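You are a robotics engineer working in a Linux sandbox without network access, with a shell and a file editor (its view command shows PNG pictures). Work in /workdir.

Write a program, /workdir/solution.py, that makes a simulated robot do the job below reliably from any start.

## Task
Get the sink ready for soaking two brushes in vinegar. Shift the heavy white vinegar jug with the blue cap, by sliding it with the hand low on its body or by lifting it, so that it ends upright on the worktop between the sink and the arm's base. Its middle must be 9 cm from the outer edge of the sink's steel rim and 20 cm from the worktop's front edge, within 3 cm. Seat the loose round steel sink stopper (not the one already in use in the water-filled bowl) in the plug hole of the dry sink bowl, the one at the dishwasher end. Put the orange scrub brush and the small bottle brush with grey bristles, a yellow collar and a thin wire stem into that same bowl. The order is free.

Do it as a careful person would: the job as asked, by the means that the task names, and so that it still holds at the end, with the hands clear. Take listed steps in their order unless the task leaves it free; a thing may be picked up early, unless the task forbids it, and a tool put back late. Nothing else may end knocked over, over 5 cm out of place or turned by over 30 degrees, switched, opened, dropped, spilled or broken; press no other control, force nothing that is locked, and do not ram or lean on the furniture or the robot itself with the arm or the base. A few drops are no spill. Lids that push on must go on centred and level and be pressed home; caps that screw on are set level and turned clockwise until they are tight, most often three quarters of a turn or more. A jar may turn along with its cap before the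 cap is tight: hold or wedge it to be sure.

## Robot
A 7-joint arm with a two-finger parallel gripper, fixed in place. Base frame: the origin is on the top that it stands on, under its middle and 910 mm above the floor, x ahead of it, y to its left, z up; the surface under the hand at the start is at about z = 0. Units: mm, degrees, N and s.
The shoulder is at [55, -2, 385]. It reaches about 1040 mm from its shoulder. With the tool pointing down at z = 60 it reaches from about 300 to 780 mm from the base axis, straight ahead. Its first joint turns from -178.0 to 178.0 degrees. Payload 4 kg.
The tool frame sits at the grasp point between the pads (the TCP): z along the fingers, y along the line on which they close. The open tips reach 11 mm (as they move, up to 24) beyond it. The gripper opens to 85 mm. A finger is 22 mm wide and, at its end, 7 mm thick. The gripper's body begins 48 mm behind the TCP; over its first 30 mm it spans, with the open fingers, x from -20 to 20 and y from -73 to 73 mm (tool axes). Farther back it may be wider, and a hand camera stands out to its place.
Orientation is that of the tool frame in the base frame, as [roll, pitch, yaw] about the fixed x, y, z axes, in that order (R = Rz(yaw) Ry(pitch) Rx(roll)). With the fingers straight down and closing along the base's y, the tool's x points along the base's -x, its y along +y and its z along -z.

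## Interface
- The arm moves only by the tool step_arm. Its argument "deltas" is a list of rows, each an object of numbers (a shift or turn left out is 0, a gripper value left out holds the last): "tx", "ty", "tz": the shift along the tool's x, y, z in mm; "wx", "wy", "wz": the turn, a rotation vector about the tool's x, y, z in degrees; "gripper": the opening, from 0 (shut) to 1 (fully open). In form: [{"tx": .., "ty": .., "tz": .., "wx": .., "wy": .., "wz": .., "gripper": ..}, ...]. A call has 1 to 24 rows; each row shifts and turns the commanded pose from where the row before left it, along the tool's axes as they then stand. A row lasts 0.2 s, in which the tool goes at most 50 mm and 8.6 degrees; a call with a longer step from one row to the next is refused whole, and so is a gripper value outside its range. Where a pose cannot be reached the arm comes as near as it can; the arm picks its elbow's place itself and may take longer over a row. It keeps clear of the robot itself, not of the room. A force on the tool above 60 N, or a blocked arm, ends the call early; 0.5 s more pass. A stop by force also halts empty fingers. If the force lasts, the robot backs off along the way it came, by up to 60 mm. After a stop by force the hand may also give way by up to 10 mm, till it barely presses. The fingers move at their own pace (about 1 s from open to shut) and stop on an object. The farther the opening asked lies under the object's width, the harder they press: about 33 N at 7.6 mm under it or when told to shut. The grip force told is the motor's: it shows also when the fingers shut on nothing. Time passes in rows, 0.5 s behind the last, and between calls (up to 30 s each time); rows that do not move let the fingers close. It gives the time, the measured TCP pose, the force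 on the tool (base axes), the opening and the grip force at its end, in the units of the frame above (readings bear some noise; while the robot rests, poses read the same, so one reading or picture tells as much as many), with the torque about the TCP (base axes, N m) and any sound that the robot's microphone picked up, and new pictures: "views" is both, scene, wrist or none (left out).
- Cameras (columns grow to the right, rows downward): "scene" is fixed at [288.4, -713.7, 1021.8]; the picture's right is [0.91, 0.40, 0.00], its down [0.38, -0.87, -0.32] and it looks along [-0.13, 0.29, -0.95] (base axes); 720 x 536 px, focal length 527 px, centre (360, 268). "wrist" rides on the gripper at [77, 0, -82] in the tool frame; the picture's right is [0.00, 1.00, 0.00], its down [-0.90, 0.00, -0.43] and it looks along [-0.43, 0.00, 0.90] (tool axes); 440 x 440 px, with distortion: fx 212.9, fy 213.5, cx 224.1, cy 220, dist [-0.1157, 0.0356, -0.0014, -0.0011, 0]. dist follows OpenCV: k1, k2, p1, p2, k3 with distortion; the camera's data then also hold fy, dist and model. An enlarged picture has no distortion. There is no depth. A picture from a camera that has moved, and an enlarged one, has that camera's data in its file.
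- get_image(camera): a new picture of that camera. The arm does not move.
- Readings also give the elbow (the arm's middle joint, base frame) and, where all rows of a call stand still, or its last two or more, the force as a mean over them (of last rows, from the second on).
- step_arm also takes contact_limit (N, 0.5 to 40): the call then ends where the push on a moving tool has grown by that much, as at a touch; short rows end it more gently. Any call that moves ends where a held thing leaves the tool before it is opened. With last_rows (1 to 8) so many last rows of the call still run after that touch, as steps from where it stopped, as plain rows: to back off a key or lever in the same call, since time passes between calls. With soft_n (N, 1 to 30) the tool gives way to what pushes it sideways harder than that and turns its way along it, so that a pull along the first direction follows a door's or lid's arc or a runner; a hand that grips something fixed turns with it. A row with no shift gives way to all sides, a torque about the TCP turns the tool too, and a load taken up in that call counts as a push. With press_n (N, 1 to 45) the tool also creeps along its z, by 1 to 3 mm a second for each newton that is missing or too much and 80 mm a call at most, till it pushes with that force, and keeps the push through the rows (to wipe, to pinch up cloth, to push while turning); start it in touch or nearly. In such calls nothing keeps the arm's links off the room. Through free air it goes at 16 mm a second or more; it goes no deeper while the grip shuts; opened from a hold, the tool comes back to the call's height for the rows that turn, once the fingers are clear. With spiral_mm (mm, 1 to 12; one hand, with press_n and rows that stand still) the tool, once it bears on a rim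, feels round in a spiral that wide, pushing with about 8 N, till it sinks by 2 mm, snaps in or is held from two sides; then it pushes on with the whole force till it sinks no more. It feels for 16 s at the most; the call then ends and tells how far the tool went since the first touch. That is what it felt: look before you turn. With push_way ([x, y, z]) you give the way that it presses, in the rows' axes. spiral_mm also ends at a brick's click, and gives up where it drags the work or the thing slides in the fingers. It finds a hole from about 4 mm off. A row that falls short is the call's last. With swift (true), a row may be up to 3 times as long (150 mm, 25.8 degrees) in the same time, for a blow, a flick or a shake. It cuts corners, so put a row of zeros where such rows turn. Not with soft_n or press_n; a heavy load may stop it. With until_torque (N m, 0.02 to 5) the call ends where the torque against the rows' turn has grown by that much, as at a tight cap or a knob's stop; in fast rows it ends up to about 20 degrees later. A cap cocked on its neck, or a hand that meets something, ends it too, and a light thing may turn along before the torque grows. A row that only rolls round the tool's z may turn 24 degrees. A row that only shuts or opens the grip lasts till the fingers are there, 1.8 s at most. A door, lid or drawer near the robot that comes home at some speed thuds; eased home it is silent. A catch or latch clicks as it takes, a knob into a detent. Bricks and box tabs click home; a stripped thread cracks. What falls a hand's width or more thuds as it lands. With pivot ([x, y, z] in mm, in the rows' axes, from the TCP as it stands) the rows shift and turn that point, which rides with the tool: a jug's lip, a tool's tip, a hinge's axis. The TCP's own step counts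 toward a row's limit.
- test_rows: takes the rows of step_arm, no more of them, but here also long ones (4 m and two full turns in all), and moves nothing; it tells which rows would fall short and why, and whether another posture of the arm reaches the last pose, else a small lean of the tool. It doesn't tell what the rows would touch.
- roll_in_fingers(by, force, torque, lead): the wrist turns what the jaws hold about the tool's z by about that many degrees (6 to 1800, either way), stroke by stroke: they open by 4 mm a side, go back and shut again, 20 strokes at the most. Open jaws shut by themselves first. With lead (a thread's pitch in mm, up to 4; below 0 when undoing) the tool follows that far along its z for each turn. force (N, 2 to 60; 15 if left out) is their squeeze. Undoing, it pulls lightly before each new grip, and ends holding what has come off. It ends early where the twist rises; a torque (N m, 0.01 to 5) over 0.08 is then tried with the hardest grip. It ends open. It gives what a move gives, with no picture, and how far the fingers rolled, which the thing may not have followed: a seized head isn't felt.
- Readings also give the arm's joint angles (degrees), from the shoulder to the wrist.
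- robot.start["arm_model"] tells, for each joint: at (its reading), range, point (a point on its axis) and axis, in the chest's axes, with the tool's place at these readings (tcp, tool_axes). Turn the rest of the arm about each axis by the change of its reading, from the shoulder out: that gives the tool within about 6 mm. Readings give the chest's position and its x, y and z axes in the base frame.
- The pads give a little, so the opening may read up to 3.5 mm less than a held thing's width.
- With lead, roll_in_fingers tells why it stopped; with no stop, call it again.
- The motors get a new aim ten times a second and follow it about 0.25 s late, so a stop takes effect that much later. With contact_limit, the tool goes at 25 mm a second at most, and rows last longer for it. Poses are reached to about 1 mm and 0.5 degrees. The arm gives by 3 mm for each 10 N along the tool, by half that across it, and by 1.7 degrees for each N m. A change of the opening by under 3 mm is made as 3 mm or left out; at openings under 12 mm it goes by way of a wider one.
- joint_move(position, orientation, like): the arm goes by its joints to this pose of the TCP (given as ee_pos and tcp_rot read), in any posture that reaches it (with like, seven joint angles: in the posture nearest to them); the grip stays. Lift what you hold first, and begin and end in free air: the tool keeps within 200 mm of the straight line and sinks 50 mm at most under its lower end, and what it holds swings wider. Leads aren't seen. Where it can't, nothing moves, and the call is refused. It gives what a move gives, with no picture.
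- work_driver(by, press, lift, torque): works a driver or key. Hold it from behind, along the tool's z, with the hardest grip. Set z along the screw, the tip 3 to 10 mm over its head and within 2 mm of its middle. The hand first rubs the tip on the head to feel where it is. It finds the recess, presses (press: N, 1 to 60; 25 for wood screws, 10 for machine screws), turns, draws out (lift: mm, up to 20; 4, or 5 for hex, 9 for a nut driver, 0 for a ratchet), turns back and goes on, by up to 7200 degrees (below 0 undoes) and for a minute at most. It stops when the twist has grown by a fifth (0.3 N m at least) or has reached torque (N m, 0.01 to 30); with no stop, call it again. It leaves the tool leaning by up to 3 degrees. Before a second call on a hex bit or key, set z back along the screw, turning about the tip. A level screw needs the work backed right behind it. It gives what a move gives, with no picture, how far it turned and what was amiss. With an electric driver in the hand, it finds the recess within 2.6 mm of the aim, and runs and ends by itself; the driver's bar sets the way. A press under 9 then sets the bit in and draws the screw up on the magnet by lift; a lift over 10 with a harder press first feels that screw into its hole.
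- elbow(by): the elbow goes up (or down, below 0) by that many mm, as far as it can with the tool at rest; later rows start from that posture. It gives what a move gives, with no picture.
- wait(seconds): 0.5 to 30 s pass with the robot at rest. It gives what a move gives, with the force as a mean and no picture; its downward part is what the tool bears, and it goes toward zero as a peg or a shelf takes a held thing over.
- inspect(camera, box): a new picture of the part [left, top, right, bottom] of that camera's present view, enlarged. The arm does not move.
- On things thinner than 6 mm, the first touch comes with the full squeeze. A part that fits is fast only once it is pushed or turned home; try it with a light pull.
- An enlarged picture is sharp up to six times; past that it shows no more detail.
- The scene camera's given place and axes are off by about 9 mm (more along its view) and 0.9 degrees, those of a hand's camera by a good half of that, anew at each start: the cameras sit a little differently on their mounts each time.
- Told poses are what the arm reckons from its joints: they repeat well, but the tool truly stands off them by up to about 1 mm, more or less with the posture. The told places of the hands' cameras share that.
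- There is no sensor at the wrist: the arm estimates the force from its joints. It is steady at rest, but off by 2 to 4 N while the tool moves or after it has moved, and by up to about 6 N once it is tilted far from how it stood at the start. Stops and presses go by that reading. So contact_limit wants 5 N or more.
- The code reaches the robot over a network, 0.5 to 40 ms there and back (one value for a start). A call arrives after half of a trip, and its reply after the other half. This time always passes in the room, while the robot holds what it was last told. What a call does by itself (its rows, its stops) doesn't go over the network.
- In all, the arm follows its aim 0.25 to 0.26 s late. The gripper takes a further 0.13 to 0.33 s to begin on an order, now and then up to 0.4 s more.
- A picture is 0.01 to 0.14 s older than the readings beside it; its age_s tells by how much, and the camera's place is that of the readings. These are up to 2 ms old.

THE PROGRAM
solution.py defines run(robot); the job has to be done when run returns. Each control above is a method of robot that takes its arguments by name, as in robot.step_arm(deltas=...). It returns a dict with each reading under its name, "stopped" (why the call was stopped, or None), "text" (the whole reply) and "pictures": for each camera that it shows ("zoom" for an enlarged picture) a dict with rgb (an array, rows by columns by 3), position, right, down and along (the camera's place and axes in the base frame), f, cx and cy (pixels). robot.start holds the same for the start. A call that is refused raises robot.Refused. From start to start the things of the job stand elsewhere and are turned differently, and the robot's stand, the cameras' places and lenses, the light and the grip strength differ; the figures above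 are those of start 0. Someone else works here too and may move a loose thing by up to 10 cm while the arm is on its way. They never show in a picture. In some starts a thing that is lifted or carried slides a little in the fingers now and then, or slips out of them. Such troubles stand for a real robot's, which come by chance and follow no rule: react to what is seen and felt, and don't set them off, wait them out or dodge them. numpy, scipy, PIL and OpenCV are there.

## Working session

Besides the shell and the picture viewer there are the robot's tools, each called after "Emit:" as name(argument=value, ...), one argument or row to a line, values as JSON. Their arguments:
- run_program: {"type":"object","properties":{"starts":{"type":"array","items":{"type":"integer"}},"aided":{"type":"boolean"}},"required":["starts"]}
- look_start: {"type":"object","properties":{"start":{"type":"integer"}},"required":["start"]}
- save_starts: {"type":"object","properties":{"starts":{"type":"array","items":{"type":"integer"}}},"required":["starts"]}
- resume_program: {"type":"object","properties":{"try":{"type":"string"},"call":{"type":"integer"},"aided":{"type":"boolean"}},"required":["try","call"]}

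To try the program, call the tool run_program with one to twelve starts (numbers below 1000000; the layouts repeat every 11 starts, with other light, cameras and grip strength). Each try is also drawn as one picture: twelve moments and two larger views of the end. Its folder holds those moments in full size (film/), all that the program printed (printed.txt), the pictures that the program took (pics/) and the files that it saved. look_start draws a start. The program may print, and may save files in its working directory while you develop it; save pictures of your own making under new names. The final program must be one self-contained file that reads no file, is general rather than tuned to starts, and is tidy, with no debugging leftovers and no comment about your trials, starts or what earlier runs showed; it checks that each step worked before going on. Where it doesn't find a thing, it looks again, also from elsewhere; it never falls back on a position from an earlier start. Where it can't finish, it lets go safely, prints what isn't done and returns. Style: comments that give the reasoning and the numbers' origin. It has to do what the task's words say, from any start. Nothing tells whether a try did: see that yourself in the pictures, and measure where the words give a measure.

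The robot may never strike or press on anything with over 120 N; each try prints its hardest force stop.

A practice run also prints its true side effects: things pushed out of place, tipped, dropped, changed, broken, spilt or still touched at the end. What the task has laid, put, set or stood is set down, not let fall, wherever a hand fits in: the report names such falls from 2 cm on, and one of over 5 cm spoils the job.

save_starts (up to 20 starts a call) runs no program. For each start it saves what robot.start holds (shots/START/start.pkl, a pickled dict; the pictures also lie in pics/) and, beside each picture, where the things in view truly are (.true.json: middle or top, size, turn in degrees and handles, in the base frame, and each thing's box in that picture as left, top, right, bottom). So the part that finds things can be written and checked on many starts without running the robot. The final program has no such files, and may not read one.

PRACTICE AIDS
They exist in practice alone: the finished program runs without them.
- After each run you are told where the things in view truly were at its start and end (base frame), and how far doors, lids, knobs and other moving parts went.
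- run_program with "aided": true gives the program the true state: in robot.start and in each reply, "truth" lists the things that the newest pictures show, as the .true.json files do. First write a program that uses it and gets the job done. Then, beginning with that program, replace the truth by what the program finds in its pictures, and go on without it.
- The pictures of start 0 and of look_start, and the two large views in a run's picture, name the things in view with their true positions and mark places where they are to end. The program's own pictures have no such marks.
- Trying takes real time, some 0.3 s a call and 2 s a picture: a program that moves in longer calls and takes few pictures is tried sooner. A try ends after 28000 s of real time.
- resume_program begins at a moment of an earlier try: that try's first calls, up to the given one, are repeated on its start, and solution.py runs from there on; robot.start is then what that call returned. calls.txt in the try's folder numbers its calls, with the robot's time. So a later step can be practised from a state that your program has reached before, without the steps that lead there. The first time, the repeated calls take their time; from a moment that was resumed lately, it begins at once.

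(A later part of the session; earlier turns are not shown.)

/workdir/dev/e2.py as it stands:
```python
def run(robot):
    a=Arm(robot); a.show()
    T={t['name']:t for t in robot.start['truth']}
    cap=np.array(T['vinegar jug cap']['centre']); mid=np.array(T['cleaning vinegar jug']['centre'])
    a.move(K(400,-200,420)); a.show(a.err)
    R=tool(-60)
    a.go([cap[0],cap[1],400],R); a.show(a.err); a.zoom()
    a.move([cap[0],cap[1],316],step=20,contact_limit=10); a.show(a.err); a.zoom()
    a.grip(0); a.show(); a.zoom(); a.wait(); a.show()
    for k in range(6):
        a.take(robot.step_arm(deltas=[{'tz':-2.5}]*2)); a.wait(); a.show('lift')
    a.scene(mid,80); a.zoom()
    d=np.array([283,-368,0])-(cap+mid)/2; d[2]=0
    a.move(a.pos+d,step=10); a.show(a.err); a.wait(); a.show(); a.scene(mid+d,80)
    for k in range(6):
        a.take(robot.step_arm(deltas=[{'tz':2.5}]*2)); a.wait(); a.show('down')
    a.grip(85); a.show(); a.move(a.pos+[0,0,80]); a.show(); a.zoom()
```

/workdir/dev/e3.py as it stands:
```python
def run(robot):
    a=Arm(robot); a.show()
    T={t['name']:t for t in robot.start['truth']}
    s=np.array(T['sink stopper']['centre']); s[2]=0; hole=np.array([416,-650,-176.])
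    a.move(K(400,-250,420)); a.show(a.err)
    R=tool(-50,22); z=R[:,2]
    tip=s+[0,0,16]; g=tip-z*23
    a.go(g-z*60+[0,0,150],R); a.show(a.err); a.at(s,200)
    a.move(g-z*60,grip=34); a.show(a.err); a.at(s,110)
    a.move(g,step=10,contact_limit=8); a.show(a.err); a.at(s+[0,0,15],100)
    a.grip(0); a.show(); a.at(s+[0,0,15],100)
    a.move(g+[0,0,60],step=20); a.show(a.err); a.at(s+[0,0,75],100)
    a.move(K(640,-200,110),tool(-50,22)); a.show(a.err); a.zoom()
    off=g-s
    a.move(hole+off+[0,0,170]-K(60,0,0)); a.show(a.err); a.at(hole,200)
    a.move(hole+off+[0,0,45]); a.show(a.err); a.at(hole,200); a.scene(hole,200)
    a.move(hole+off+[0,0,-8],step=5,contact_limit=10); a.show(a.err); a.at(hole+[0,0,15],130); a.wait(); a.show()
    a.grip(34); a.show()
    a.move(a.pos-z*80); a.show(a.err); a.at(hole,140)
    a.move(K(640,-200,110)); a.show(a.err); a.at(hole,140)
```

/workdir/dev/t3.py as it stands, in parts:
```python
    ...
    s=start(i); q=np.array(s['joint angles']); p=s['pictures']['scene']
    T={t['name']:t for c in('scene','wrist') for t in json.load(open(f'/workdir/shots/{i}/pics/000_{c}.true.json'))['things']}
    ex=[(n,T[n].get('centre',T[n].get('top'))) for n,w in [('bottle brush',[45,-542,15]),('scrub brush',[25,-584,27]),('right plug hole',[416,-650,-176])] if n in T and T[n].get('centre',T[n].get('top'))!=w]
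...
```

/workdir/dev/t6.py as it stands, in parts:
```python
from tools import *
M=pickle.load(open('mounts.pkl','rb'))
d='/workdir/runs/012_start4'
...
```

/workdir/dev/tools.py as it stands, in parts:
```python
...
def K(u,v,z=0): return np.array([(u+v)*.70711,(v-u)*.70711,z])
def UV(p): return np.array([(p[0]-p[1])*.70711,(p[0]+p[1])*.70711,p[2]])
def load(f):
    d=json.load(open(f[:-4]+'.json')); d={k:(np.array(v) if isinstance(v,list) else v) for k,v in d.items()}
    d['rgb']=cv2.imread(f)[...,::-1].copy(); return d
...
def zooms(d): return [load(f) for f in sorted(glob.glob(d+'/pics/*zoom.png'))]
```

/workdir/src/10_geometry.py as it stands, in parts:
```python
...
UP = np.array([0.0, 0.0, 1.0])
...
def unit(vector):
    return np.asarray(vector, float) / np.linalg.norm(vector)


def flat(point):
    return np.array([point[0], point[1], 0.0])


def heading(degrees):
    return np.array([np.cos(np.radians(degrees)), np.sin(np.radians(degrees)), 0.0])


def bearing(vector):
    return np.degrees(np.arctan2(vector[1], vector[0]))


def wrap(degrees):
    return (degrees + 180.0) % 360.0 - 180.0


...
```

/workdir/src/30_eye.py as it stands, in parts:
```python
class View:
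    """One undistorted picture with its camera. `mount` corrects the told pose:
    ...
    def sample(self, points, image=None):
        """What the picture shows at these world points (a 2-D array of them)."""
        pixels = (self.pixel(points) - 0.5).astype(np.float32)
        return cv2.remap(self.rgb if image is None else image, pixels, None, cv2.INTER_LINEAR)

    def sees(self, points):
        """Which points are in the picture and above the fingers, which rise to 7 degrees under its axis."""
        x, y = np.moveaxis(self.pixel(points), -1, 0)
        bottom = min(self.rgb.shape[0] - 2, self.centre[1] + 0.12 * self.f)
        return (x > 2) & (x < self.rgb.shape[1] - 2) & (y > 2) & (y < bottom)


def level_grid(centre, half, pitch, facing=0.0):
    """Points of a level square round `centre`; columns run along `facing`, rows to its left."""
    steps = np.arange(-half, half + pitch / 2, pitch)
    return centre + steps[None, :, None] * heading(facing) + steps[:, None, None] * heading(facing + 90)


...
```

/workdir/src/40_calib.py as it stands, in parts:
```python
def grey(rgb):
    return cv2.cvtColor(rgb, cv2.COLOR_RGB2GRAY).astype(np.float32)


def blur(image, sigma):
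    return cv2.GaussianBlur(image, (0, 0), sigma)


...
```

View /workdir/pics/a.png

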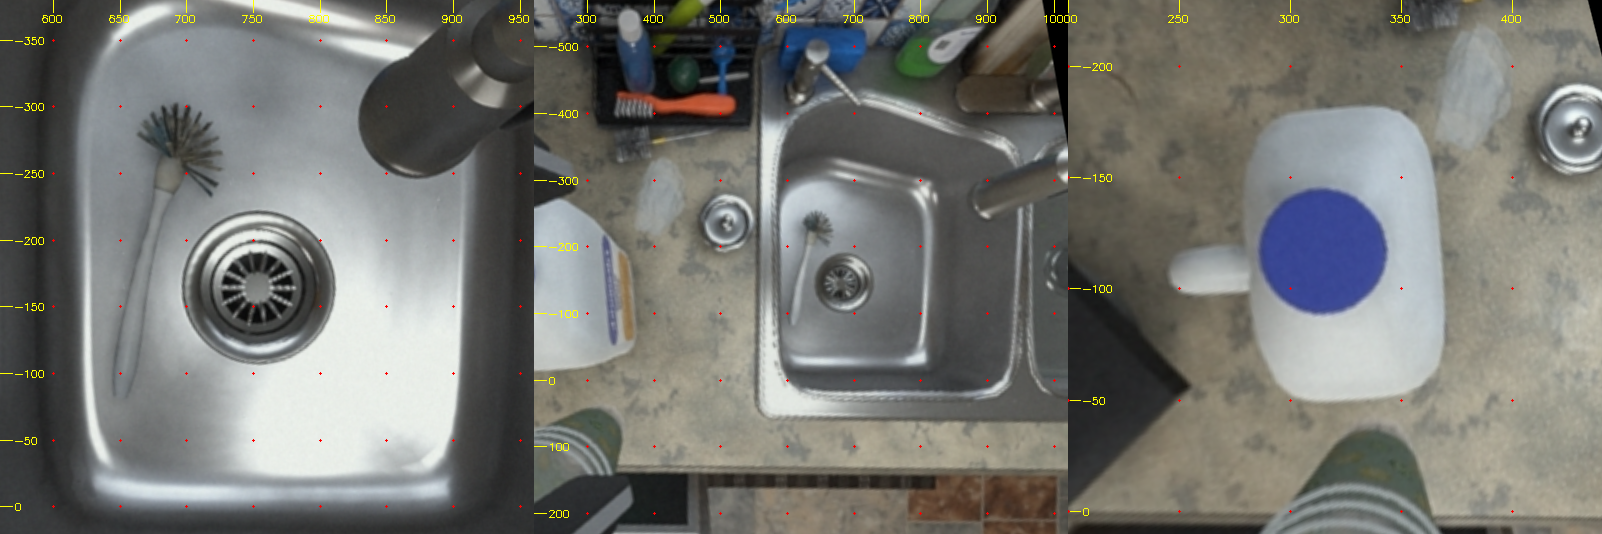

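```bash
cd /workdir/src; cat > 50_find.py <<'E'
class Plan:
    """A picture redrawn as seen from straight above, true to scale at the height of `centre`."""

    def __init__(self, view, centre, half):
        self.pitch = float(np.clip(np.linalg.norm(centre - view.pos) / view.f, 0.4, 2.0))
        self.grid = level_grid(centre, half, self.pitch)
        self.valid = view.sees(self.grid)
        self.rgb = view.sample(self.grid)

    def point(self, column, row):
        return self.grid[0, 0] + self.pitch * np.array([column, row, 0.0])

    def colours(self):
        """Smoothed red, green and blue; the offset keeps their ratios calm in the dark."""
        return np.moveaxis(blur(self.rgb.astype(np.float32), 0.8) + 8.0, -1, 0)

    def blobs(self, mask, least):
        """The world points of each patch of the mask that covers `least` square mm."""
        count, labels, stats, _ = cv2.connectedComponentsWithStats((mask & self.valid).astype(np.uint8))
        return [self.grid[labels == k] for k in range(1, count)
                if stats[k, cv2.CC_STAT_AREA] * self.pitch ** 2 >= least]


def long_axis(points):
    """Middle of a patch, its long direction, and each point's place along and across that."""
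    middle = points.mean(axis=0)
    axis = np.r_[np.linalg.eigh(np.cov((points - middle)[:, :2].T))[1][:, 1], 0.0]
    return middle, axis, (points - middle) @ axis, (points - middle) @ np.cross(UP, axis)


def fan(view, image, centre, ways, along, across):
    """The image on a strip (along x across, mm) for each bearing out from `centre`."""
    return np.array([view.sample(centre + np.asarray(along)[:, None, None] * heading(way)
                                 + np.asarray(across)[None, :, None] * heading(way + 90), image)
                     for way in ways])


def find_rings(view, near, reach, bands):
    """Best centre for bands (inner, outer, sign) of round (+1) or spoke-like (-1) edges, and its score.

    Only the edges' directions count, since steel is as bright or as dark as what it mirrors.
    A perfect pattern scores 1 and clutter about 0.
    """
    outer = max(band[1] for band in bands)
    plan = Plan(view, near, reach + outer)
    image = blur(np.log(grey(plan.rgb) + 20.0), 1.0)
    slope = cv2.Sobel(image, cv2.CV_32F, 1, 0) + 1j * cv2.Sobel(image, cv2.CV_32F, 0, 1)
    valid = ndimage.binary_erosion(plan.valid, iterations=4).astype(np.float32)
    edges = valid * slope ** 2 / (np.abs(slope) ** 2 + 0.1 ** 2)
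    steps = np.arange(-int(outer / plan.pitch), int(outer / plan.pitch) + 1) * plan.pitch
    spoke = steps[None, :] + 1j * steps[:, None]
    scores = np.ones(valid.shape)
    for inner, outer, sign in bands:
        band = (np.abs(spoke) >= inner) & (np.abs(spoke) <= outer)
        wanted = sign * band * np.exp(2j * np.angle(spoke)) / band.sum()
        agreement = sum(cv2.filter2D(part(edges), -1, part(wanted), borderType=cv2.BORDER_CONSTANT)
                        for part in (np.real, np.imag))
        seen = cv2.filter2D(valid, -1, band / band.sum(), borderType=cv2.BORDER_CONSTANT)
        scores = np.minimum(scores, agreement / np.maximum(seen, 0.7))
    scores[np.abs(plan.grid - near).max(axis=-1) > reach] = -1.0
    _, best, _, place = cv2.minMaxLoc(scores)
    return plan.point(*place), best


def centre_rings(view, centre, inner, outer):
    """Refines a centre: seen from the true one, round edges fall on the same radius all round."""
    image = blur(np.log(grey(view.rgb) + 20.0), 0.8)
    spokes = np.array([heading(way) for way in range(0, 360, 3)])[:, None, :]
    polar = spokes * np.arange(inner, outer, 0.25)[None, :, None]

    def sharpness(place):
        seen = view.sees(place + polar).all(axis=1)
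        if seen.sum() < 30:
            return 0.0
        edges = np.abs(np.diff(view.sample((place + polar)[seen], image), axis=1))
        return np.var((edges / (edges.mean(axis=1, keepdims=True) + 0.003)).mean(axis=0))

    for pitch in (1.2, 0.4, 0.15):
        centre = max(level_grid(centre, 3 * pitch, pitch).reshape(-1, 3), key=sharpness)
    return centre


# Each finder is given a view, a place to search round (at the height to assume) and how far to
# search. It returns the point to grip or aim at and the thing's bearing, or None.

def see_flange(view, near, reach):
    """The plug hole's steel flange, 114 mm across, whether or not the stopper is in."""
    centre, score = find_rings(view, near, reach, [(44, 59, 1)])
    return (centre_rings(view, centre, 53, 61), 0.0) if score > 0.35 else None


def see_open_hole(view, near, reach):
    """The spokes of the strainer within the flange tell the open hole from a stopped one."""
    centre, score = find_rings(view, near, reach, [(13, 24, -1), (34, 59, 1)])
    return (centre, 0.0) if score > 0.2 else None


def see_stopper(view, near, reach):
    """The stopper's rolled rim, 62 to 82 mm across, with no spokes inside it."""
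    centre, score = find_rings(view, near, reach, [(28, 35, 1), (35, 42, 1)])
    if score < 0.4 or see_open_hole(view, centre, 12.0):
        return None
    return centre_rings(view, centre, 28, 43), 0.0


def see_scrub_brush(view, near, reach):
    """The thickest part of the orange handle, and the bearing from there to the head."""
    plan = Plan(view, near, reach + 150.0)
    red, green, blue = plan.colours()
    orange = (red > 1.6 * green) & (red > 2.2 * blue) & (red > 60)
    for points in sorted(plan.blobs(orange, 900.0), key=len, reverse=True):
        middle, axis, along, across = long_axis(points)
        # 167 mm long, or 110 where the bristles hide the head.
        if not (95 < np.ptp(along) < 200 and np.ptp(across) < 45):
            continue
        if np.sum(along > along.max() - 55) > np.sum(along < along.min() + 55):
            axis, along = -axis, -along
        from_butt = along - along.min()
        grip = points[np.abs(from_butt - 37.0) < 5].mean(axis=0)
        if np.abs(grip - near).max() < reach:
            return grip, bearing(points[np.abs(from_butt - 75.0) < 5].mean(axis=0)
                                 - points[np.abs(from_butt - 20.0) < 5].mean(axis=0))
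    return None


def see_bottle_brush(view, near, reach):
    """The yellow collar, and the bearing from there along the wire stem."""
    plan = Plan(view, near, reach + 15.0)
    red, green, blue = plan.colours()
    yellow = (green > 1.6 * blue) & (red > green) & (red < 1.55 * green) & (red > 50)
    yellow = cv2.morphologyEx(yellow.astype(np.uint8), cv2.MORPH_CLOSE, np.ones((5, 5), np.uint8)) > 0
    image = np.log(grey(view.rgb) + 20.0)
    best, found = 0.0, None
    for points in plan.blobs(yellow, 25.0):
        collar, axis, along, across = long_axis(points)
        if not (8 < np.ptp(along) < 24 and np.ptp(across) < 11):  # it measures 16 by 6 mm
            continue
        # The stem is a line that differs from both its sides, in line with the collar.
        ways = bearing(axis) + np.r_[-20:20:0.5, 160:200:0.5]
        left, line, right = np.moveaxis(fan(view, image, collar, ways, np.arange(14, 70), [-2.5, 0, 2.5]), -1, 0)
        wire = np.median(np.minimum(np.abs(line - left), np.abs(line - right)), axis=1)
        # The bristles are the roughest thing in sight and lie at the collar's other end.
        ends = fan(view, image, collar, bearing(axis) + np.array([180, 0]), np.arange(15, 50), np.arange(-10, 11))
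        rough = np.median(np.abs(np.diff(ends, axis=1)), axis=(1, 2))
        end = int(np.argmax(rough))
        half = slice(80 * end, 80 * end + 80)
        score = min(wire[half].max(), rough[end])
        if score > max(best, 0.04):
            best, found = score, (collar, wrap(ways[half][np.argmax(wire[half])]))
    return found


def see_jug(view, near, reach):
    """The top of the blue cap, and the bearing from there to the handle."""
    plan = Plan(view, near, reach + 40.0)
    red, green, blue = plan.colours()
    # The cap is a violet blue; sponges and tiles are greener.
    cap = (blue > 1.5 * green) & (blue > 1.5 * red) & (green < 1.6 * red)
    for points in sorted(plan.blobs(cap, 1000.0), key=len, reverse=True):
        _, _, along, across = long_axis(points)
        filled = len(points) * plan.pitch ** 2 / (np.ptp(along) * np.ptp(across))
        if not (38 < np.ptp(across) < 56 and np.ptp(along) < 70 and filled > 0.68):  # 46 mm across
            continue
        # The cap's side shows toward the camera only, so its far edge is the top's.
        middle = points.mean(axis=0)
        away = unit(flat(middle - view.pos) + 1e-6)
        top = middle + away * (np.max((points - middle) @ away) - np.ptp(points @ np.cross(UP, away)) / 2)
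        # The handle, 22 mm thick and 50 mm lower, is a white bar with darker worktop on both sides.
        ways = np.arange(0, 360, 4)
        strips = fan(view, view.rgb[..., 2].astype(np.float32), top - 50 * UP, ways,
                     np.arange(50, 66, 2), [-24, -20, -4, 0, 4, 20, 24]).mean(axis=1)
        bar = strips[:, 2:5].mean(axis=1) - np.maximum(strips[:, :2].mean(axis=1), strips[:, 5:].mean(axis=1))
        return top, wrap(float(ways[np.argmax(bar)]))
    return None


def crossing(sights):
    """The point nearest to all lines of sight, each given as (camera position, point on the line)."""
    normals = [np.eye(3) - np.outer(unit(point - camera), unit(point - camera)) for camera, point in sights]
    return np.linalg.solve(sum(normals), sum(n @ camera for n, (camera, _) in zip(normals, sights)))


def edge_bearing(view, centre):
    """Bearing, to within a quarter turn, of the straight level edges that a kitchen is full of."""
    image = blur(np.log(grey(view.rgb) + 20.0), 0.8)

    def straightness(way):
        grid = level_grid(centre, 330.0, 2.0, way)
        top, seen = view.sample(grid, image), view.sees(grid)
        rows = np.diff(top, axis=0) * (seen[1:] & seen[:-1])
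        columns = np.diff(top, axis=1) * (seen[:, 1:] & seen[:, :-1])
        return np.sum(rows.sum(axis=1) ** 2) + np.sum(columns.sum(axis=0) ** 2)

    rough = max(np.arange(0.0, 90.0, 1.5), key=straightness)
    return max(rough + np.arange(-1.5, 1.6, 0.25), key=straightness)


def worktop_end(views, start, way):
    """How far from `start` the bare worktop reaches on that bearing, or None.

    Its speckle looks the same in any two views; steel, and the floor far below, do not.
    """
    grid = level_grid(start, 260.0, 1.0, way)[200:321, 220:]
    tops = [ndimage.gaussian_filter1d(top, 0.8, axis=0) - ndimage.gaussian_filter1d(top, 4.0, axis=0)
            for top in (grey(view.sample(grid)) for view in views)]
    seen = [ndimage.binary_erosion(view.sees(grid), iterations=8, border_value=1) for view in views]
    both, power = np.zeros((2, grid.shape[1]))
    for a, b in itertools.combinations(range(len(views)), 2):
        shared = seen[a] & seen[b]
        both += np.sum(shared * tops[a] * tops[b], axis=0)
        power += np.sum(shared * (tops[a] ** 2 + tops[b] ** 2) / 2, axis=0)
    alike = both / np.maximum(power, 1e-6)
    level = np.median(alike[:80])
    end = int(np.argmax(np.cumsum(alike - level / 2)))
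    in_view = end + 12 < len(power) and power[end + 12] > 0
    return end - 40.0 if level > 0.4 and in_view else None


E
cat > ../dev/t7.py <<'E'
from tools import *
M=pickle.load(open('mounts.pkl','rb'))
for d,m in M.items():
    i=int(d.split('start')[1]); T={t['name']:t for c in('scene','wrist') for t in json.load(open(f'/workdir/shots/{i}/pics/000_{c}.true.json'))['things']}
    P=zooms(d); V=[View(p,m) for p in P]; raw=View(P[0]); t=time.time()
    H=np.array([416,-650,-159.]); st=np.array(T['sink stopper']['centre']); cap=np.array(T['vinegar jug cap']['centre'])+[0,0,8]
    c=K(650,-150,-160)
    print(i,'hole',find_rings(raw,c,350,[(13,24,-1),(34,59,1)])[0]-H,round(find_rings(raw,c,350,[(13,24,-1),(34,59,1)])[1],2),'yaw',edge_bearing(raw,K(650,-130)),'flange',[(see_flange(V[k],H+[5,5,0],20)[0]-H)[:2] for k in (10,11)],round(find_rings(V[11],H,20,[(44,59,1)])[1],2))
    print('  ends',worktop_end(V[1:6],K(470,-50),-45),worktop_end(V[1:6],K(470,-20),45))
    r=find_rings(V[6],K(470,-330,14),200,[(28,35,1),(35,42,1)]); print('  stopper',r[0]-st,round(r[1],2),see_stopper(V[6],K(470,-330,14),200)[0]-st, 'hole as stopper',find_rings(V[10],H+[0,0,14],200,[(28,35,1),(35,42,1)])[1])
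    for f,z in((see_scrub_brush,29),(see_bottle_brush,13)):
        S=[f(V[k],K(450,-350,z),150) for k in (6,7,8,9)]
        print('  ',f.__name__,[s and (UV(s[0])[:2].round(1).tolist(),round(float(s[1]),1)) for s in S], UV(crossing([(V[k].pos,S[k-6][0]) for k in (8,9)])) if S[2] and S[3] else None,[f(V[k],K(480,-90,z),120) for k in (1,5)])
    s=see_jug(V[12],K(320,-110,317),200); print('  jug',s and (s[0]-cap,wrap(s[1]-T['cleaning vinegar jug']['yaw'])),round(time.time()-t,1))
E
cd ../dev; python3 t7.py
```

```text
6 hole [-199.4  113.3   -1. ] 0.31 yaw 45.5 flange [array([-0.3, -5.6]), array([ 0.3, -0.3])] 0.77
  ends 82.0 158.0
  stopper [-1.5 -6.4  0. ] 0.65 [ 2.4 -1.2  0. ] hole as stopper 0.7496685981750488
   see_scrub_brush [([477.2, -395.9], 133.4), ([476.9, -396.0], 133.4), ([477.3, -396.0], 133.9), ([477.7, -395.5], 133.6)] [ 477.6 -395.8   28.4] [None, None]
   see_bottle_brush [([404.4, -350.6], -53.0), ([405.1, -349.8], -54.3), ([404.9, -349.3], -54.1), ([405.3, -349.4], -54.4)] [ 405.2 -349.4   13.6] [None, None]
  jug (array([-0.8,  0.1,  0. ]), -4.0) 10.5
0 hole [-13.4  13.3  -1. ] 0.24 yaw 45.25 flange [array([-0.3, -6.2]), array([-0.7, -0.2])] 0.76
  ends 81.0 149.0
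  stopper [-1.2 -0.6  0. ] 0.64 [ 1.6 -0.8  0. ] hole as stopper 0.7325935363769531
   see_scrub_brush [([477.5, -397.0], 133.9), ([477.3, -397.1], 133.8), ([478.2, -396.8], 134.1), ([478.3, -396.6], 133.8)] [ 478.3 -396.7   28.9] [None, None]
   see_bottle_brush [([405.3, -352.5], -52.5), ([405.4, -351.1], -53.7), ([405.3, -350.4], -54.7), ([405.9, -351.1], -54.1)] [ 406.1 -350.9   15.6] [None, None]
  jug (array([-0.4, -0.8,  0. ]), -1.0) 9.5
2 hole [-203.4  119.3   -1. ] 0.27 yaw 45.5 flange [array([-0.1, -4.2]), array([0.3, 0.9])] 0.76
  ends 81.0 None
  stopper [-3.2 -5.1  0. ] 0.65 [1.3 0.2 0. ] hole as stopper 0.7152341604232788
   see_scrub_brush [([478.1, -395.6], 134.6), ([477.5, -395.3], 134.3), ([477.3, -395.0], 134.8), ([478.1, -395.1], 134.1)] [ 477.5 -394.8   30.4] [None, None]
   see_bottle_brush [([405.1, -351.5], -52.1), ([404.9, -350.8], -52.5), ([404.3, -349.8], -54.0), ([406.4, -350.4], -53.7)] [ 406.3 -350.3   17.8] [None, None]
  jug (array([0. , 0.2, 0. ]), -8.0) 9.7
25 hole [-385.4  -94.7   -1. ] 0.23 yaw 45.25 flange [array([ 1.5, -5.4]), array([ 0.9, -0. ])] 0.76
  ends 83.0 None
  stopper [-0.1 -5.2  0. ] 0.63 [ 1.8 -2.   0. ] hole as stopper 0.7232866883277893
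   see_scrub_brush [([479.0, -397.3], 133.7), ([478.7, -397.4], 133.9), ([478.6, -397.7], 134.0), ([478.2, -397.3], 133.9)] [ 478.6 -397.7   27.5] [None, None]
   see_bottle_brush [([406.2, -351.6], -53.7), ([406.6, -351.5], -54.0), ([406.5, -351.5], -53.7), ([405.2, -351.6], -54.0)] [ 405.6 -351.5   11.5] [None, None]
  jug (array([-0.9, -2.6,  0. ]), -3.0) 7.2
4 hole [-5.4  5.3 -1. ] 0.33 yaw 44.75 flange [array([ 0.9, -4.4]), array([0.4, 0.6])] 0.77
  ends 81.0 None
  stopper [-2.4 -4.2  0. ] 0.62 [1.1 1.1 0. ] hole as stopper 0.6917412281036377
   see_scrub_brush [([478.3, -395.6], 134.8), ([478.3, -395.6], 134.7), ([478.5, -395.2], 135.0), ([479.1, -395.8], 134.6)] [ 478.5 -395.1   31.4] [None, None]
   see_bottle_brush [([405.5, -352.1], -51.7), ([406.2, -350.8], -53.4), ([404.6, -350.1], -52.8), ([406.5, -350.9], -53.5)] [ 406.6 -350.8   18.1] [None, None]
  jug (array([ 0.5, -0.1,  0. ]), -6.0) 8.2
9 hole [ -5.4 -22.7  -1. ] 0.32 yaw 44.75 flange [array([ 0. , -5.5]), array([-0.6, -0.2])] 0.78
  ends 81.0 None
  stopper [-8.4 -1.4  0. ] 0.66 [-12.9   3.4   0. ] hole as stopper 0.6947004795074463
   see_scrub_brush [([477.7, -395.8], 134.5), ([477.3, -396.3], 134.3), ([477.2, -394.4], 134.5), ([478.9, -394.6], 133.9)] [ 477.7 -394.1   31.4] [None, None]
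   see_bottle_brush [None, ([404.6, -351.3], -52.9), ([403.8, -349.1], -53.1), ([406.9, -349.9], -53.1)] [ 406.4 -349.7   19.1] [None, None]
  jug (array([-0.8,  0.4, -0. ]), 1.0) 8.4
```

```bash
cd /workdir; wc -l src/*.py dev/*.py; cat src/10_geometry.py src/20_arm.py
```

```text
   55 src/10_geometry.py
  124 src/20_arm.py
   76 src/30_eye.py
   64 src/40_calib.py
  218 src/50_find.py
    7 dev/e1.py
   17 dev/e2.py
   20 dev/e3.py
   17 dev/e4.py
   19 dev/e5.py
    3 dev/hdr.py
   92 dev/kin.py
   15 dev/t1.py
    5 dev/t2.py
    9 dev/t3.py
   14 dev/t4.py
   14 dev/t5.py
   14 dev/t6.py
   14 dev/t7.py
   18 dev/tools.py
  815 total
import itertools

import cv2
import numpy as np
from scipy import ndimage
from scipy.optimize import least_squares
from scipy.spatial.transform import Rotation

UP = np.array([0.0, 0.0, 1.0])


class Trouble(Exception):
    """A step cannot be finished; the message says why."""


def unit(vector):
    return np.asarray(vector, float) / np.linalg.norm(vector)


def flat(point):
    return np.array([point[0], point[1], 0.0])


def heading(degrees):
    return np.array([np.cos(np.radians(degrees)), np.sin(np.radians(degrees)), 0.0])


def bearing(vector):
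    return np.degrees(np.arctan2(vector[1], vector[0]))


def wrap(degrees):
    return (degrees + 180.0) % 360.0 - 180.0


def turn(axis, degrees):
    return cv2.Rodrigues(np.asarray(axis, float) * np.radians(degrees))[0]


def turn_between(a, b):
    """Rotation vector (degrees, in a's axes) that takes orientation a to b."""
    return Rotation.from_matrix(a.T @ b).as_rotvec(degrees=True)


def hand(facing, lean=0.0, tip=0.0):
    """Tool orientation with the camera's side facing that bearing.

    lean swings the fingertips from straight down toward the camera's side;
    tip then swings them toward the tool's -y.
    """
    x = heading(facing)
    upright = np.column_stack([x, np.cross(-UP, x), -UP])
    return upright @ turn([0, 1, 0], lean) @ turn([1, 0, 0], tip)


class Chain:
    """The arm's kinematics, built from the model that the robot tells."""

    def __init__(self, start):
        model, chest = start["arm_model"], np.array(start["chest position"])
        self.at = np.array(model["at"])
        self.points = np.array(model["point"]) + chest
        self.axes = np.array([unit(axis) for axis in model["axis"]])
        self.tcp = np.array(model["tcp"]) + chest
        self.tool = np.array(model["tool_axes"]).T
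        # 3 degrees inside the stops, so that small corrections stay possible.
        self.low, self.high = (np.array(model["range"]) + [3.0, -3.0]).T

    def forward(self, joints):
        """TCP position, tool orientation and a point on each joint's axis."""
        rot, shift, points = np.eye(3), np.zeros(3), []
        for point, axis, angle in zip(self.points, self.axes, joints - self.at):
            points.append(rot @ point + shift)
            step = turn(axis, angle)
            shift, rot = shift + rot @ (point - step @ point), rot @ step
        return rot @ self.tcp + shift, rot @ self.tool, np.array(points)

    def _solve(self, miss, seed):
        seed = np.clip(seed, self.low + 0.1, self.high - 0.1)
        fit = least_squares(lambda q: np.r_[miss(q), 0.01 * (q - seed)], seed,
                            bounds=(self.low, self.high), ftol=1e-3, max_nfev=40)
        return fit.x if np.linalg.norm(miss(fit.x)[:6]) < 1.5 else None

    def posture(self, pos, rot, swing=0.0):
        """Elbow-up joint angles for a pose, or None; swing leans the elbow aside."""
        def miss(q):
            p, r, _ = self.forward(q)
            return np.r_[p - pos, 4.0 * turn_between(rot, r), 0.5 * (q[2] - swing)]
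        way = bearing(pos - 250.0 * rot[:, 2] - self.points[0])
        return self._solve(miss, np.array([way, 35, swing, 80, 0, 55, wrap(bearing(rot[:, 0]) - way)]))

    def nearby(self, pos, joints):
        """The least change of joints that has the fingers pointing down at pos."""
        def miss(q):
            p, r, _ = self.forward(q)
            return np.r_[p - pos, 200.0 * (r[:, 2] + UP)]
        return self._solve(miss, joints)


class Arm:
    """Moves in absolute terms, and keeps the newest readings."""

    def __init__(self, robot):
        self.robot = robot
        self.chain = Chain(robot.start)
        self._note(robot.start)

    def _note(self, reply):
        self.pos = np.array(reply["ee_pos"], float)
        self.rot = Rotation.from_euler("xyz", reply["tcp_rot"], degrees=True).as_matrix()
        self.joints = np.array(reply["joint angles"], float)
        self.force = np.array(reply["ft_force"], float)
        self.opening = float(reply["grip_width"])
        self.stopped = reply["stopped"]

    def line(self, pos, rot=None, step=25.0, **options):
        """Straight move in rows of `step` mm. True unless something stopped it."""
        twist = turn_between(self.rot, self.rot if rot is None else rot)
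        count = int(max(np.linalg.norm(pos - self.pos) / step, np.linalg.norm(twist) / 6.0)) + 1
        shift, axes, rows = (pos - self.pos) / count, self.rot, []
        for _ in range(count):
            values = np.r_[axes.T @ shift, twist / count]
            rows.append(dict(zip(("tx", "ty", "tz", "wx", "wy", "wz"), values.tolist())))
            axes = axes @ turn(twist, 1.0 / count)
        for first in range(0, count, 24):
            self._note(self.robot.step_arm(deltas=rows[first:first + 24], **options))
            if self.stopped:
                return False
        return True

    def by_joints(self, goal, pose=None):
        """Follows the straight line in joint space, in hops too short to stray from it."""
        start = self.joints
        count = int(np.max(np.abs(goal - start) / [30, 30, 40, 30, 60, 40, 100])) + 1
        for hop in range(1, count + 1):
            joints = start + (goal - start) * hop / count
            pos, rot = pose if pose and hop == count else self.chain.forward(joints)[:2]
            angles = Rotation.from_matrix(rot).as_euler("xyz", degrees=True)
            try:
                self._note(self.robot.joint_move(position=pos.tolist(), orientation=angles.tolist(),
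                                                 like=joints.tolist()))
            except self.robot.Refused:
                self.line(pos, rot)  # over so short a hop the straight line is much the same way
            if self.stopped:
                return False
        return True

    def grip(self, opening):
        self._note(self.robot.step_arm(deltas=[{"gripper": opening / 85.0}]))

    def rest(self):
        self._note(self.robot.wait(seconds=0.5))

    def unfold(self, hub):
        """From any start, brings the hand to `hub` in the plain elbow-up posture."""
        # Rise slantwise: that leaves wall cabinets behind before the wrist gets up to them.
        rise = max(0.0, 400.0 - self.pos[2])
        toward = flat(hub - self.pos)
        onward = 30.0 * np.sign(wrap(bearing(hub) - bearing(self.pos)))
        corner = self.pos + rise * UP + toward * min(1.0, rise / max(np.linalg.norm(toward), 1.0))
        for goal in (corner, hub):
            count = int(np.linalg.norm(goal - self.pos) / 150.0) + 1
            for pos in np.linspace(self.pos, goal, count + 1)[1:]:
                joints = self.chain.nearby(pos, self.joints)
                if joints is None or not self.by_joints(joints):
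                    raise Trouble("the arm cannot leave its start")
        plain = self.chain.posture(hub, hand(bearing(hub)))
        legs = [plain]
        if self.joints[5] < 0:
            # A wrist bent over backward is straightened, rolled round and bent again. That
            # needs room, so the arm first turns farther from what cramped it at the start.
            aside = plain + [onward, 0, 0, 0, 0, 0, 0]
            legs = [np.r_[self.joints[0] + onward, self.joints[1:]],
                    np.r_[aside[:4], self.joints[4], 0.0, self.joints[6]],
                    np.r_[aside[:5], 0.0, aside[6]], aside, plain]
        if not all(self.by_joints(leg) for leg in legs):
            raise Trouble("the arm was stopped while it unfolded")
```

```bash
cd /workdir; cat src/30_eye.py src/40_calib.py
```

```text
class View:
    """One undistorted picture with its camera. `mount` corrects the told pose:
    a turn (degrees) and a shift (mm), both in the camera's own axes."""

    def __init__(self, picture, mount=np.zeros(6)):
        self.rgb = np.asarray(picture["rgb"], np.uint8)
        self.f, self.centre = picture["f"], np.array([picture["cx"], picture["cy"]])
        self.told_pos = np.array(picture["position"], float)
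        self.told_rot = np.column_stack([picture["right"], picture["down"], picture["along"]])
        self.remount(mount)

    def remount(self, mount):
        self.pos = self.told_pos + self.told_rot @ mount[3:]
        self.rot = self.told_rot @ turn(mount[:3], 1.0)

    def pixel(self, points):
        local = (points - self.pos) @ self.rot
        return self.centre + self.f * local[..., :2] / np.maximum(local[..., 2:], 1.0)

    def ray(self, pixels):
        slope = (np.asarray(pixels, float) - self.centre) / self.f
        return np.concatenate([slope, np.ones_like(slope[..., :1])], axis=-1) @ self.rot.T

    def at_height(self, pixels, z):
        ray = self.ray(pixels)
        return self.pos + ray * (z - self.pos[2]) / ray[..., 2:]

    def sample(self, points, image=None):
        """What the picture shows at these world points (a 2-D array of them)."""
        pixels = (self.pixel(points) - 0.5).astype(np.float32)
        return cv2.remap(self.rgb if image is None else image, pixels, None, cv2.INTER_LINEAR)

    def sees(self, points):
        """Which points are in the picture and above the fingers, which rise to 7 degrees under its axis."""
        x, y = np.moveaxis(self.pixel(points), -1, 0)
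        bottom = min(self.rgb.shape[0] - 2, self.centre[1] + 0.12 * self.f)
        return (x > 2) & (x < self.rgb.shape[1] - 2) & (y > 2) & (y < bottom)


def level_grid(centre, half, pitch, facing=0.0):
    """Points of a level square round `centre`; columns run along `facing`, rows to its left."""
    steps = np.arange(-half, half + pitch / 2, pitch)
    return centre + steps[None, :, None] * heading(facing) + steps[:, None, None] * heading(facing + 90)


class Eye:
    """The hand camera."""

    def __init__(self, arm):
        self.arm, self.mount = arm, np.zeros(6)
        lens = arm.robot.start["pictures"]["wrist"]
        told = View(lens)
        self.size, self.f, self.centre = told.rgb.shape[0], told.f, told.centre
        self.barrel = lens["dist"][:2]
        self.offset = arm.rot.T @ (told.pos - arm.pos)
        self.axes = arm.rot.T @ told.rot

    def pose_for(self, point, distance, rot):
        """TCP position from which the point is seen 15 degrees over the camera's axis, clear of the fingers."""
        sight = rot @ self.axes @ unit([0.0, -np.tan(np.radians(15.0)), 1.0])
        return point - distance * sight - rot @ self.offset

    def look(self, point=None, span=None):
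        """The whole view, or an enlarged part of it that is `span` mm wide at `point`."""
        half, middle = self.size / 2, np.full(2, self.size / 2)
        if point is not None:
            local = (self.arm.rot.T @ (point - self.arm.pos) - self.offset) @ self.axes
            slope = local[:2] / local[2]
            square = min(slope @ slope, 1.5)
            middle = self.centre + self.f * slope * (1 + self.barrel[0] * square + self.barrel[1] * square ** 2)
            half = np.clip(self.f * span / 2 / local[2], self.size / 12, self.size / 2)
            middle = np.clip(middle, half, self.size - half)
        box = [int(edge) for edge in np.r_[middle - half, middle + half]]
        return View(self.arm.robot.inspect(camera="wrist", box=box)["pictures"]["zoom"], self.mount)


def grey(rgb):
    return cv2.cvtColor(rgb, cv2.COLOR_RGB2GRAY).astype(np.float32)


def blur(image, sigma):
    return cv2.GaussianBlur(image, (0, 0), sigma)


def peak_offset(scores, row, column):
    """Sub-cell place (columns, rows) of a maximum, from parabolas through its neighbours."""
    def vertex(before, top, after):
        return 0.5 * (before - after) / min(before - 2 * top + after, -1e-9)
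    return np.array([vertex(*scores[row, column - 1:column + 2]), vertex(*scores[row - 1:row + 2, column])])


def speckle_matches(views, centre, reach):
    """Pixel pairs that show the same 28 mm patch of the worktop, found within `reach` mm."""
    grid, half = level_grid(centre, 200.0, 1.0), 14
    tops = [grey(view.sample(grid)) for view in views]
    tops = [blur(top, 0.7) - blur(top, 4.0) for top in tops]
    border = half + reach
    valid = [ndimage.minimum_filter(view.sees(grid), 2 * border + 1) for view in views]
    spots = range(border, len(grid) - border, 24)
    matches = []
    for a, b in itertools.combinations(range(len(views)), 2):
        pairs = []
        for row, column in itertools.product(spots, spots):
            if not (valid[a][row, column] and valid[b][row, column]):
                continue
            patch = tops[a][row - half:row + half + 1, column - half:column + half + 1]
            field = tops[b][row - border:row + border + 1, column - border:column + border + 1]
            scores = cv2.matchTemplate(field, patch, cv2.TM_CCOEFF_NORMED)
            _, best, _, (x, y) = cv2.minMaxLoc(scores)
            if best < 0.6 or not (0 < x < 2 * reach and 0 < y < 2 * reach):
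                continue
            # An edge matches all along itself; speckle matches in one place only.
            rivals = scores.copy()
            rivals[max(y - 3, 0):y + 4, max(x - 3, 0):x + 4] = -1
            if rivals.max() < best - 0.25:
                shift = np.r_[peak_offset(scores, y, x) + [x - reach, y - reach], 0.0]
                pairs.append([views[a].pixel(grid[row, column]), views[b].pixel(grid[row, column] + shift)])
        if pairs:
            matches.append((views[a], views[b], np.array(pairs)))
    return matches


def fit_mount(views, centre):
    """The camera's true seat on the hand: the one under which all views agree about the worktop."""
    def disagreement(mount):
        for view in views:
            view.remount(mount)
        gaps = [a.at_height(pairs[:, 0], 0.0) - b.at_height(pairs[:, 1], 0.0) for a, b, pairs in matches]
        return np.concatenate(gaps)[:, :2].ravel()

    mount = np.zeros(6)
    for reach in (26, 8):  # told poses are some 5 mm and 0.5 degrees off, in two views at once
        matches = speckle_matches(views, centre, reach)
        if sum(len(pairs) for _, _, pairs in matches) < 60:
            return None
        mount = least_squares(disagreement, mount, loss="soft_l1", f_scale=0.3).x
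        error = np.median(np.abs(disagreement(mount)))
    return mount if error < 1.0 else None
```

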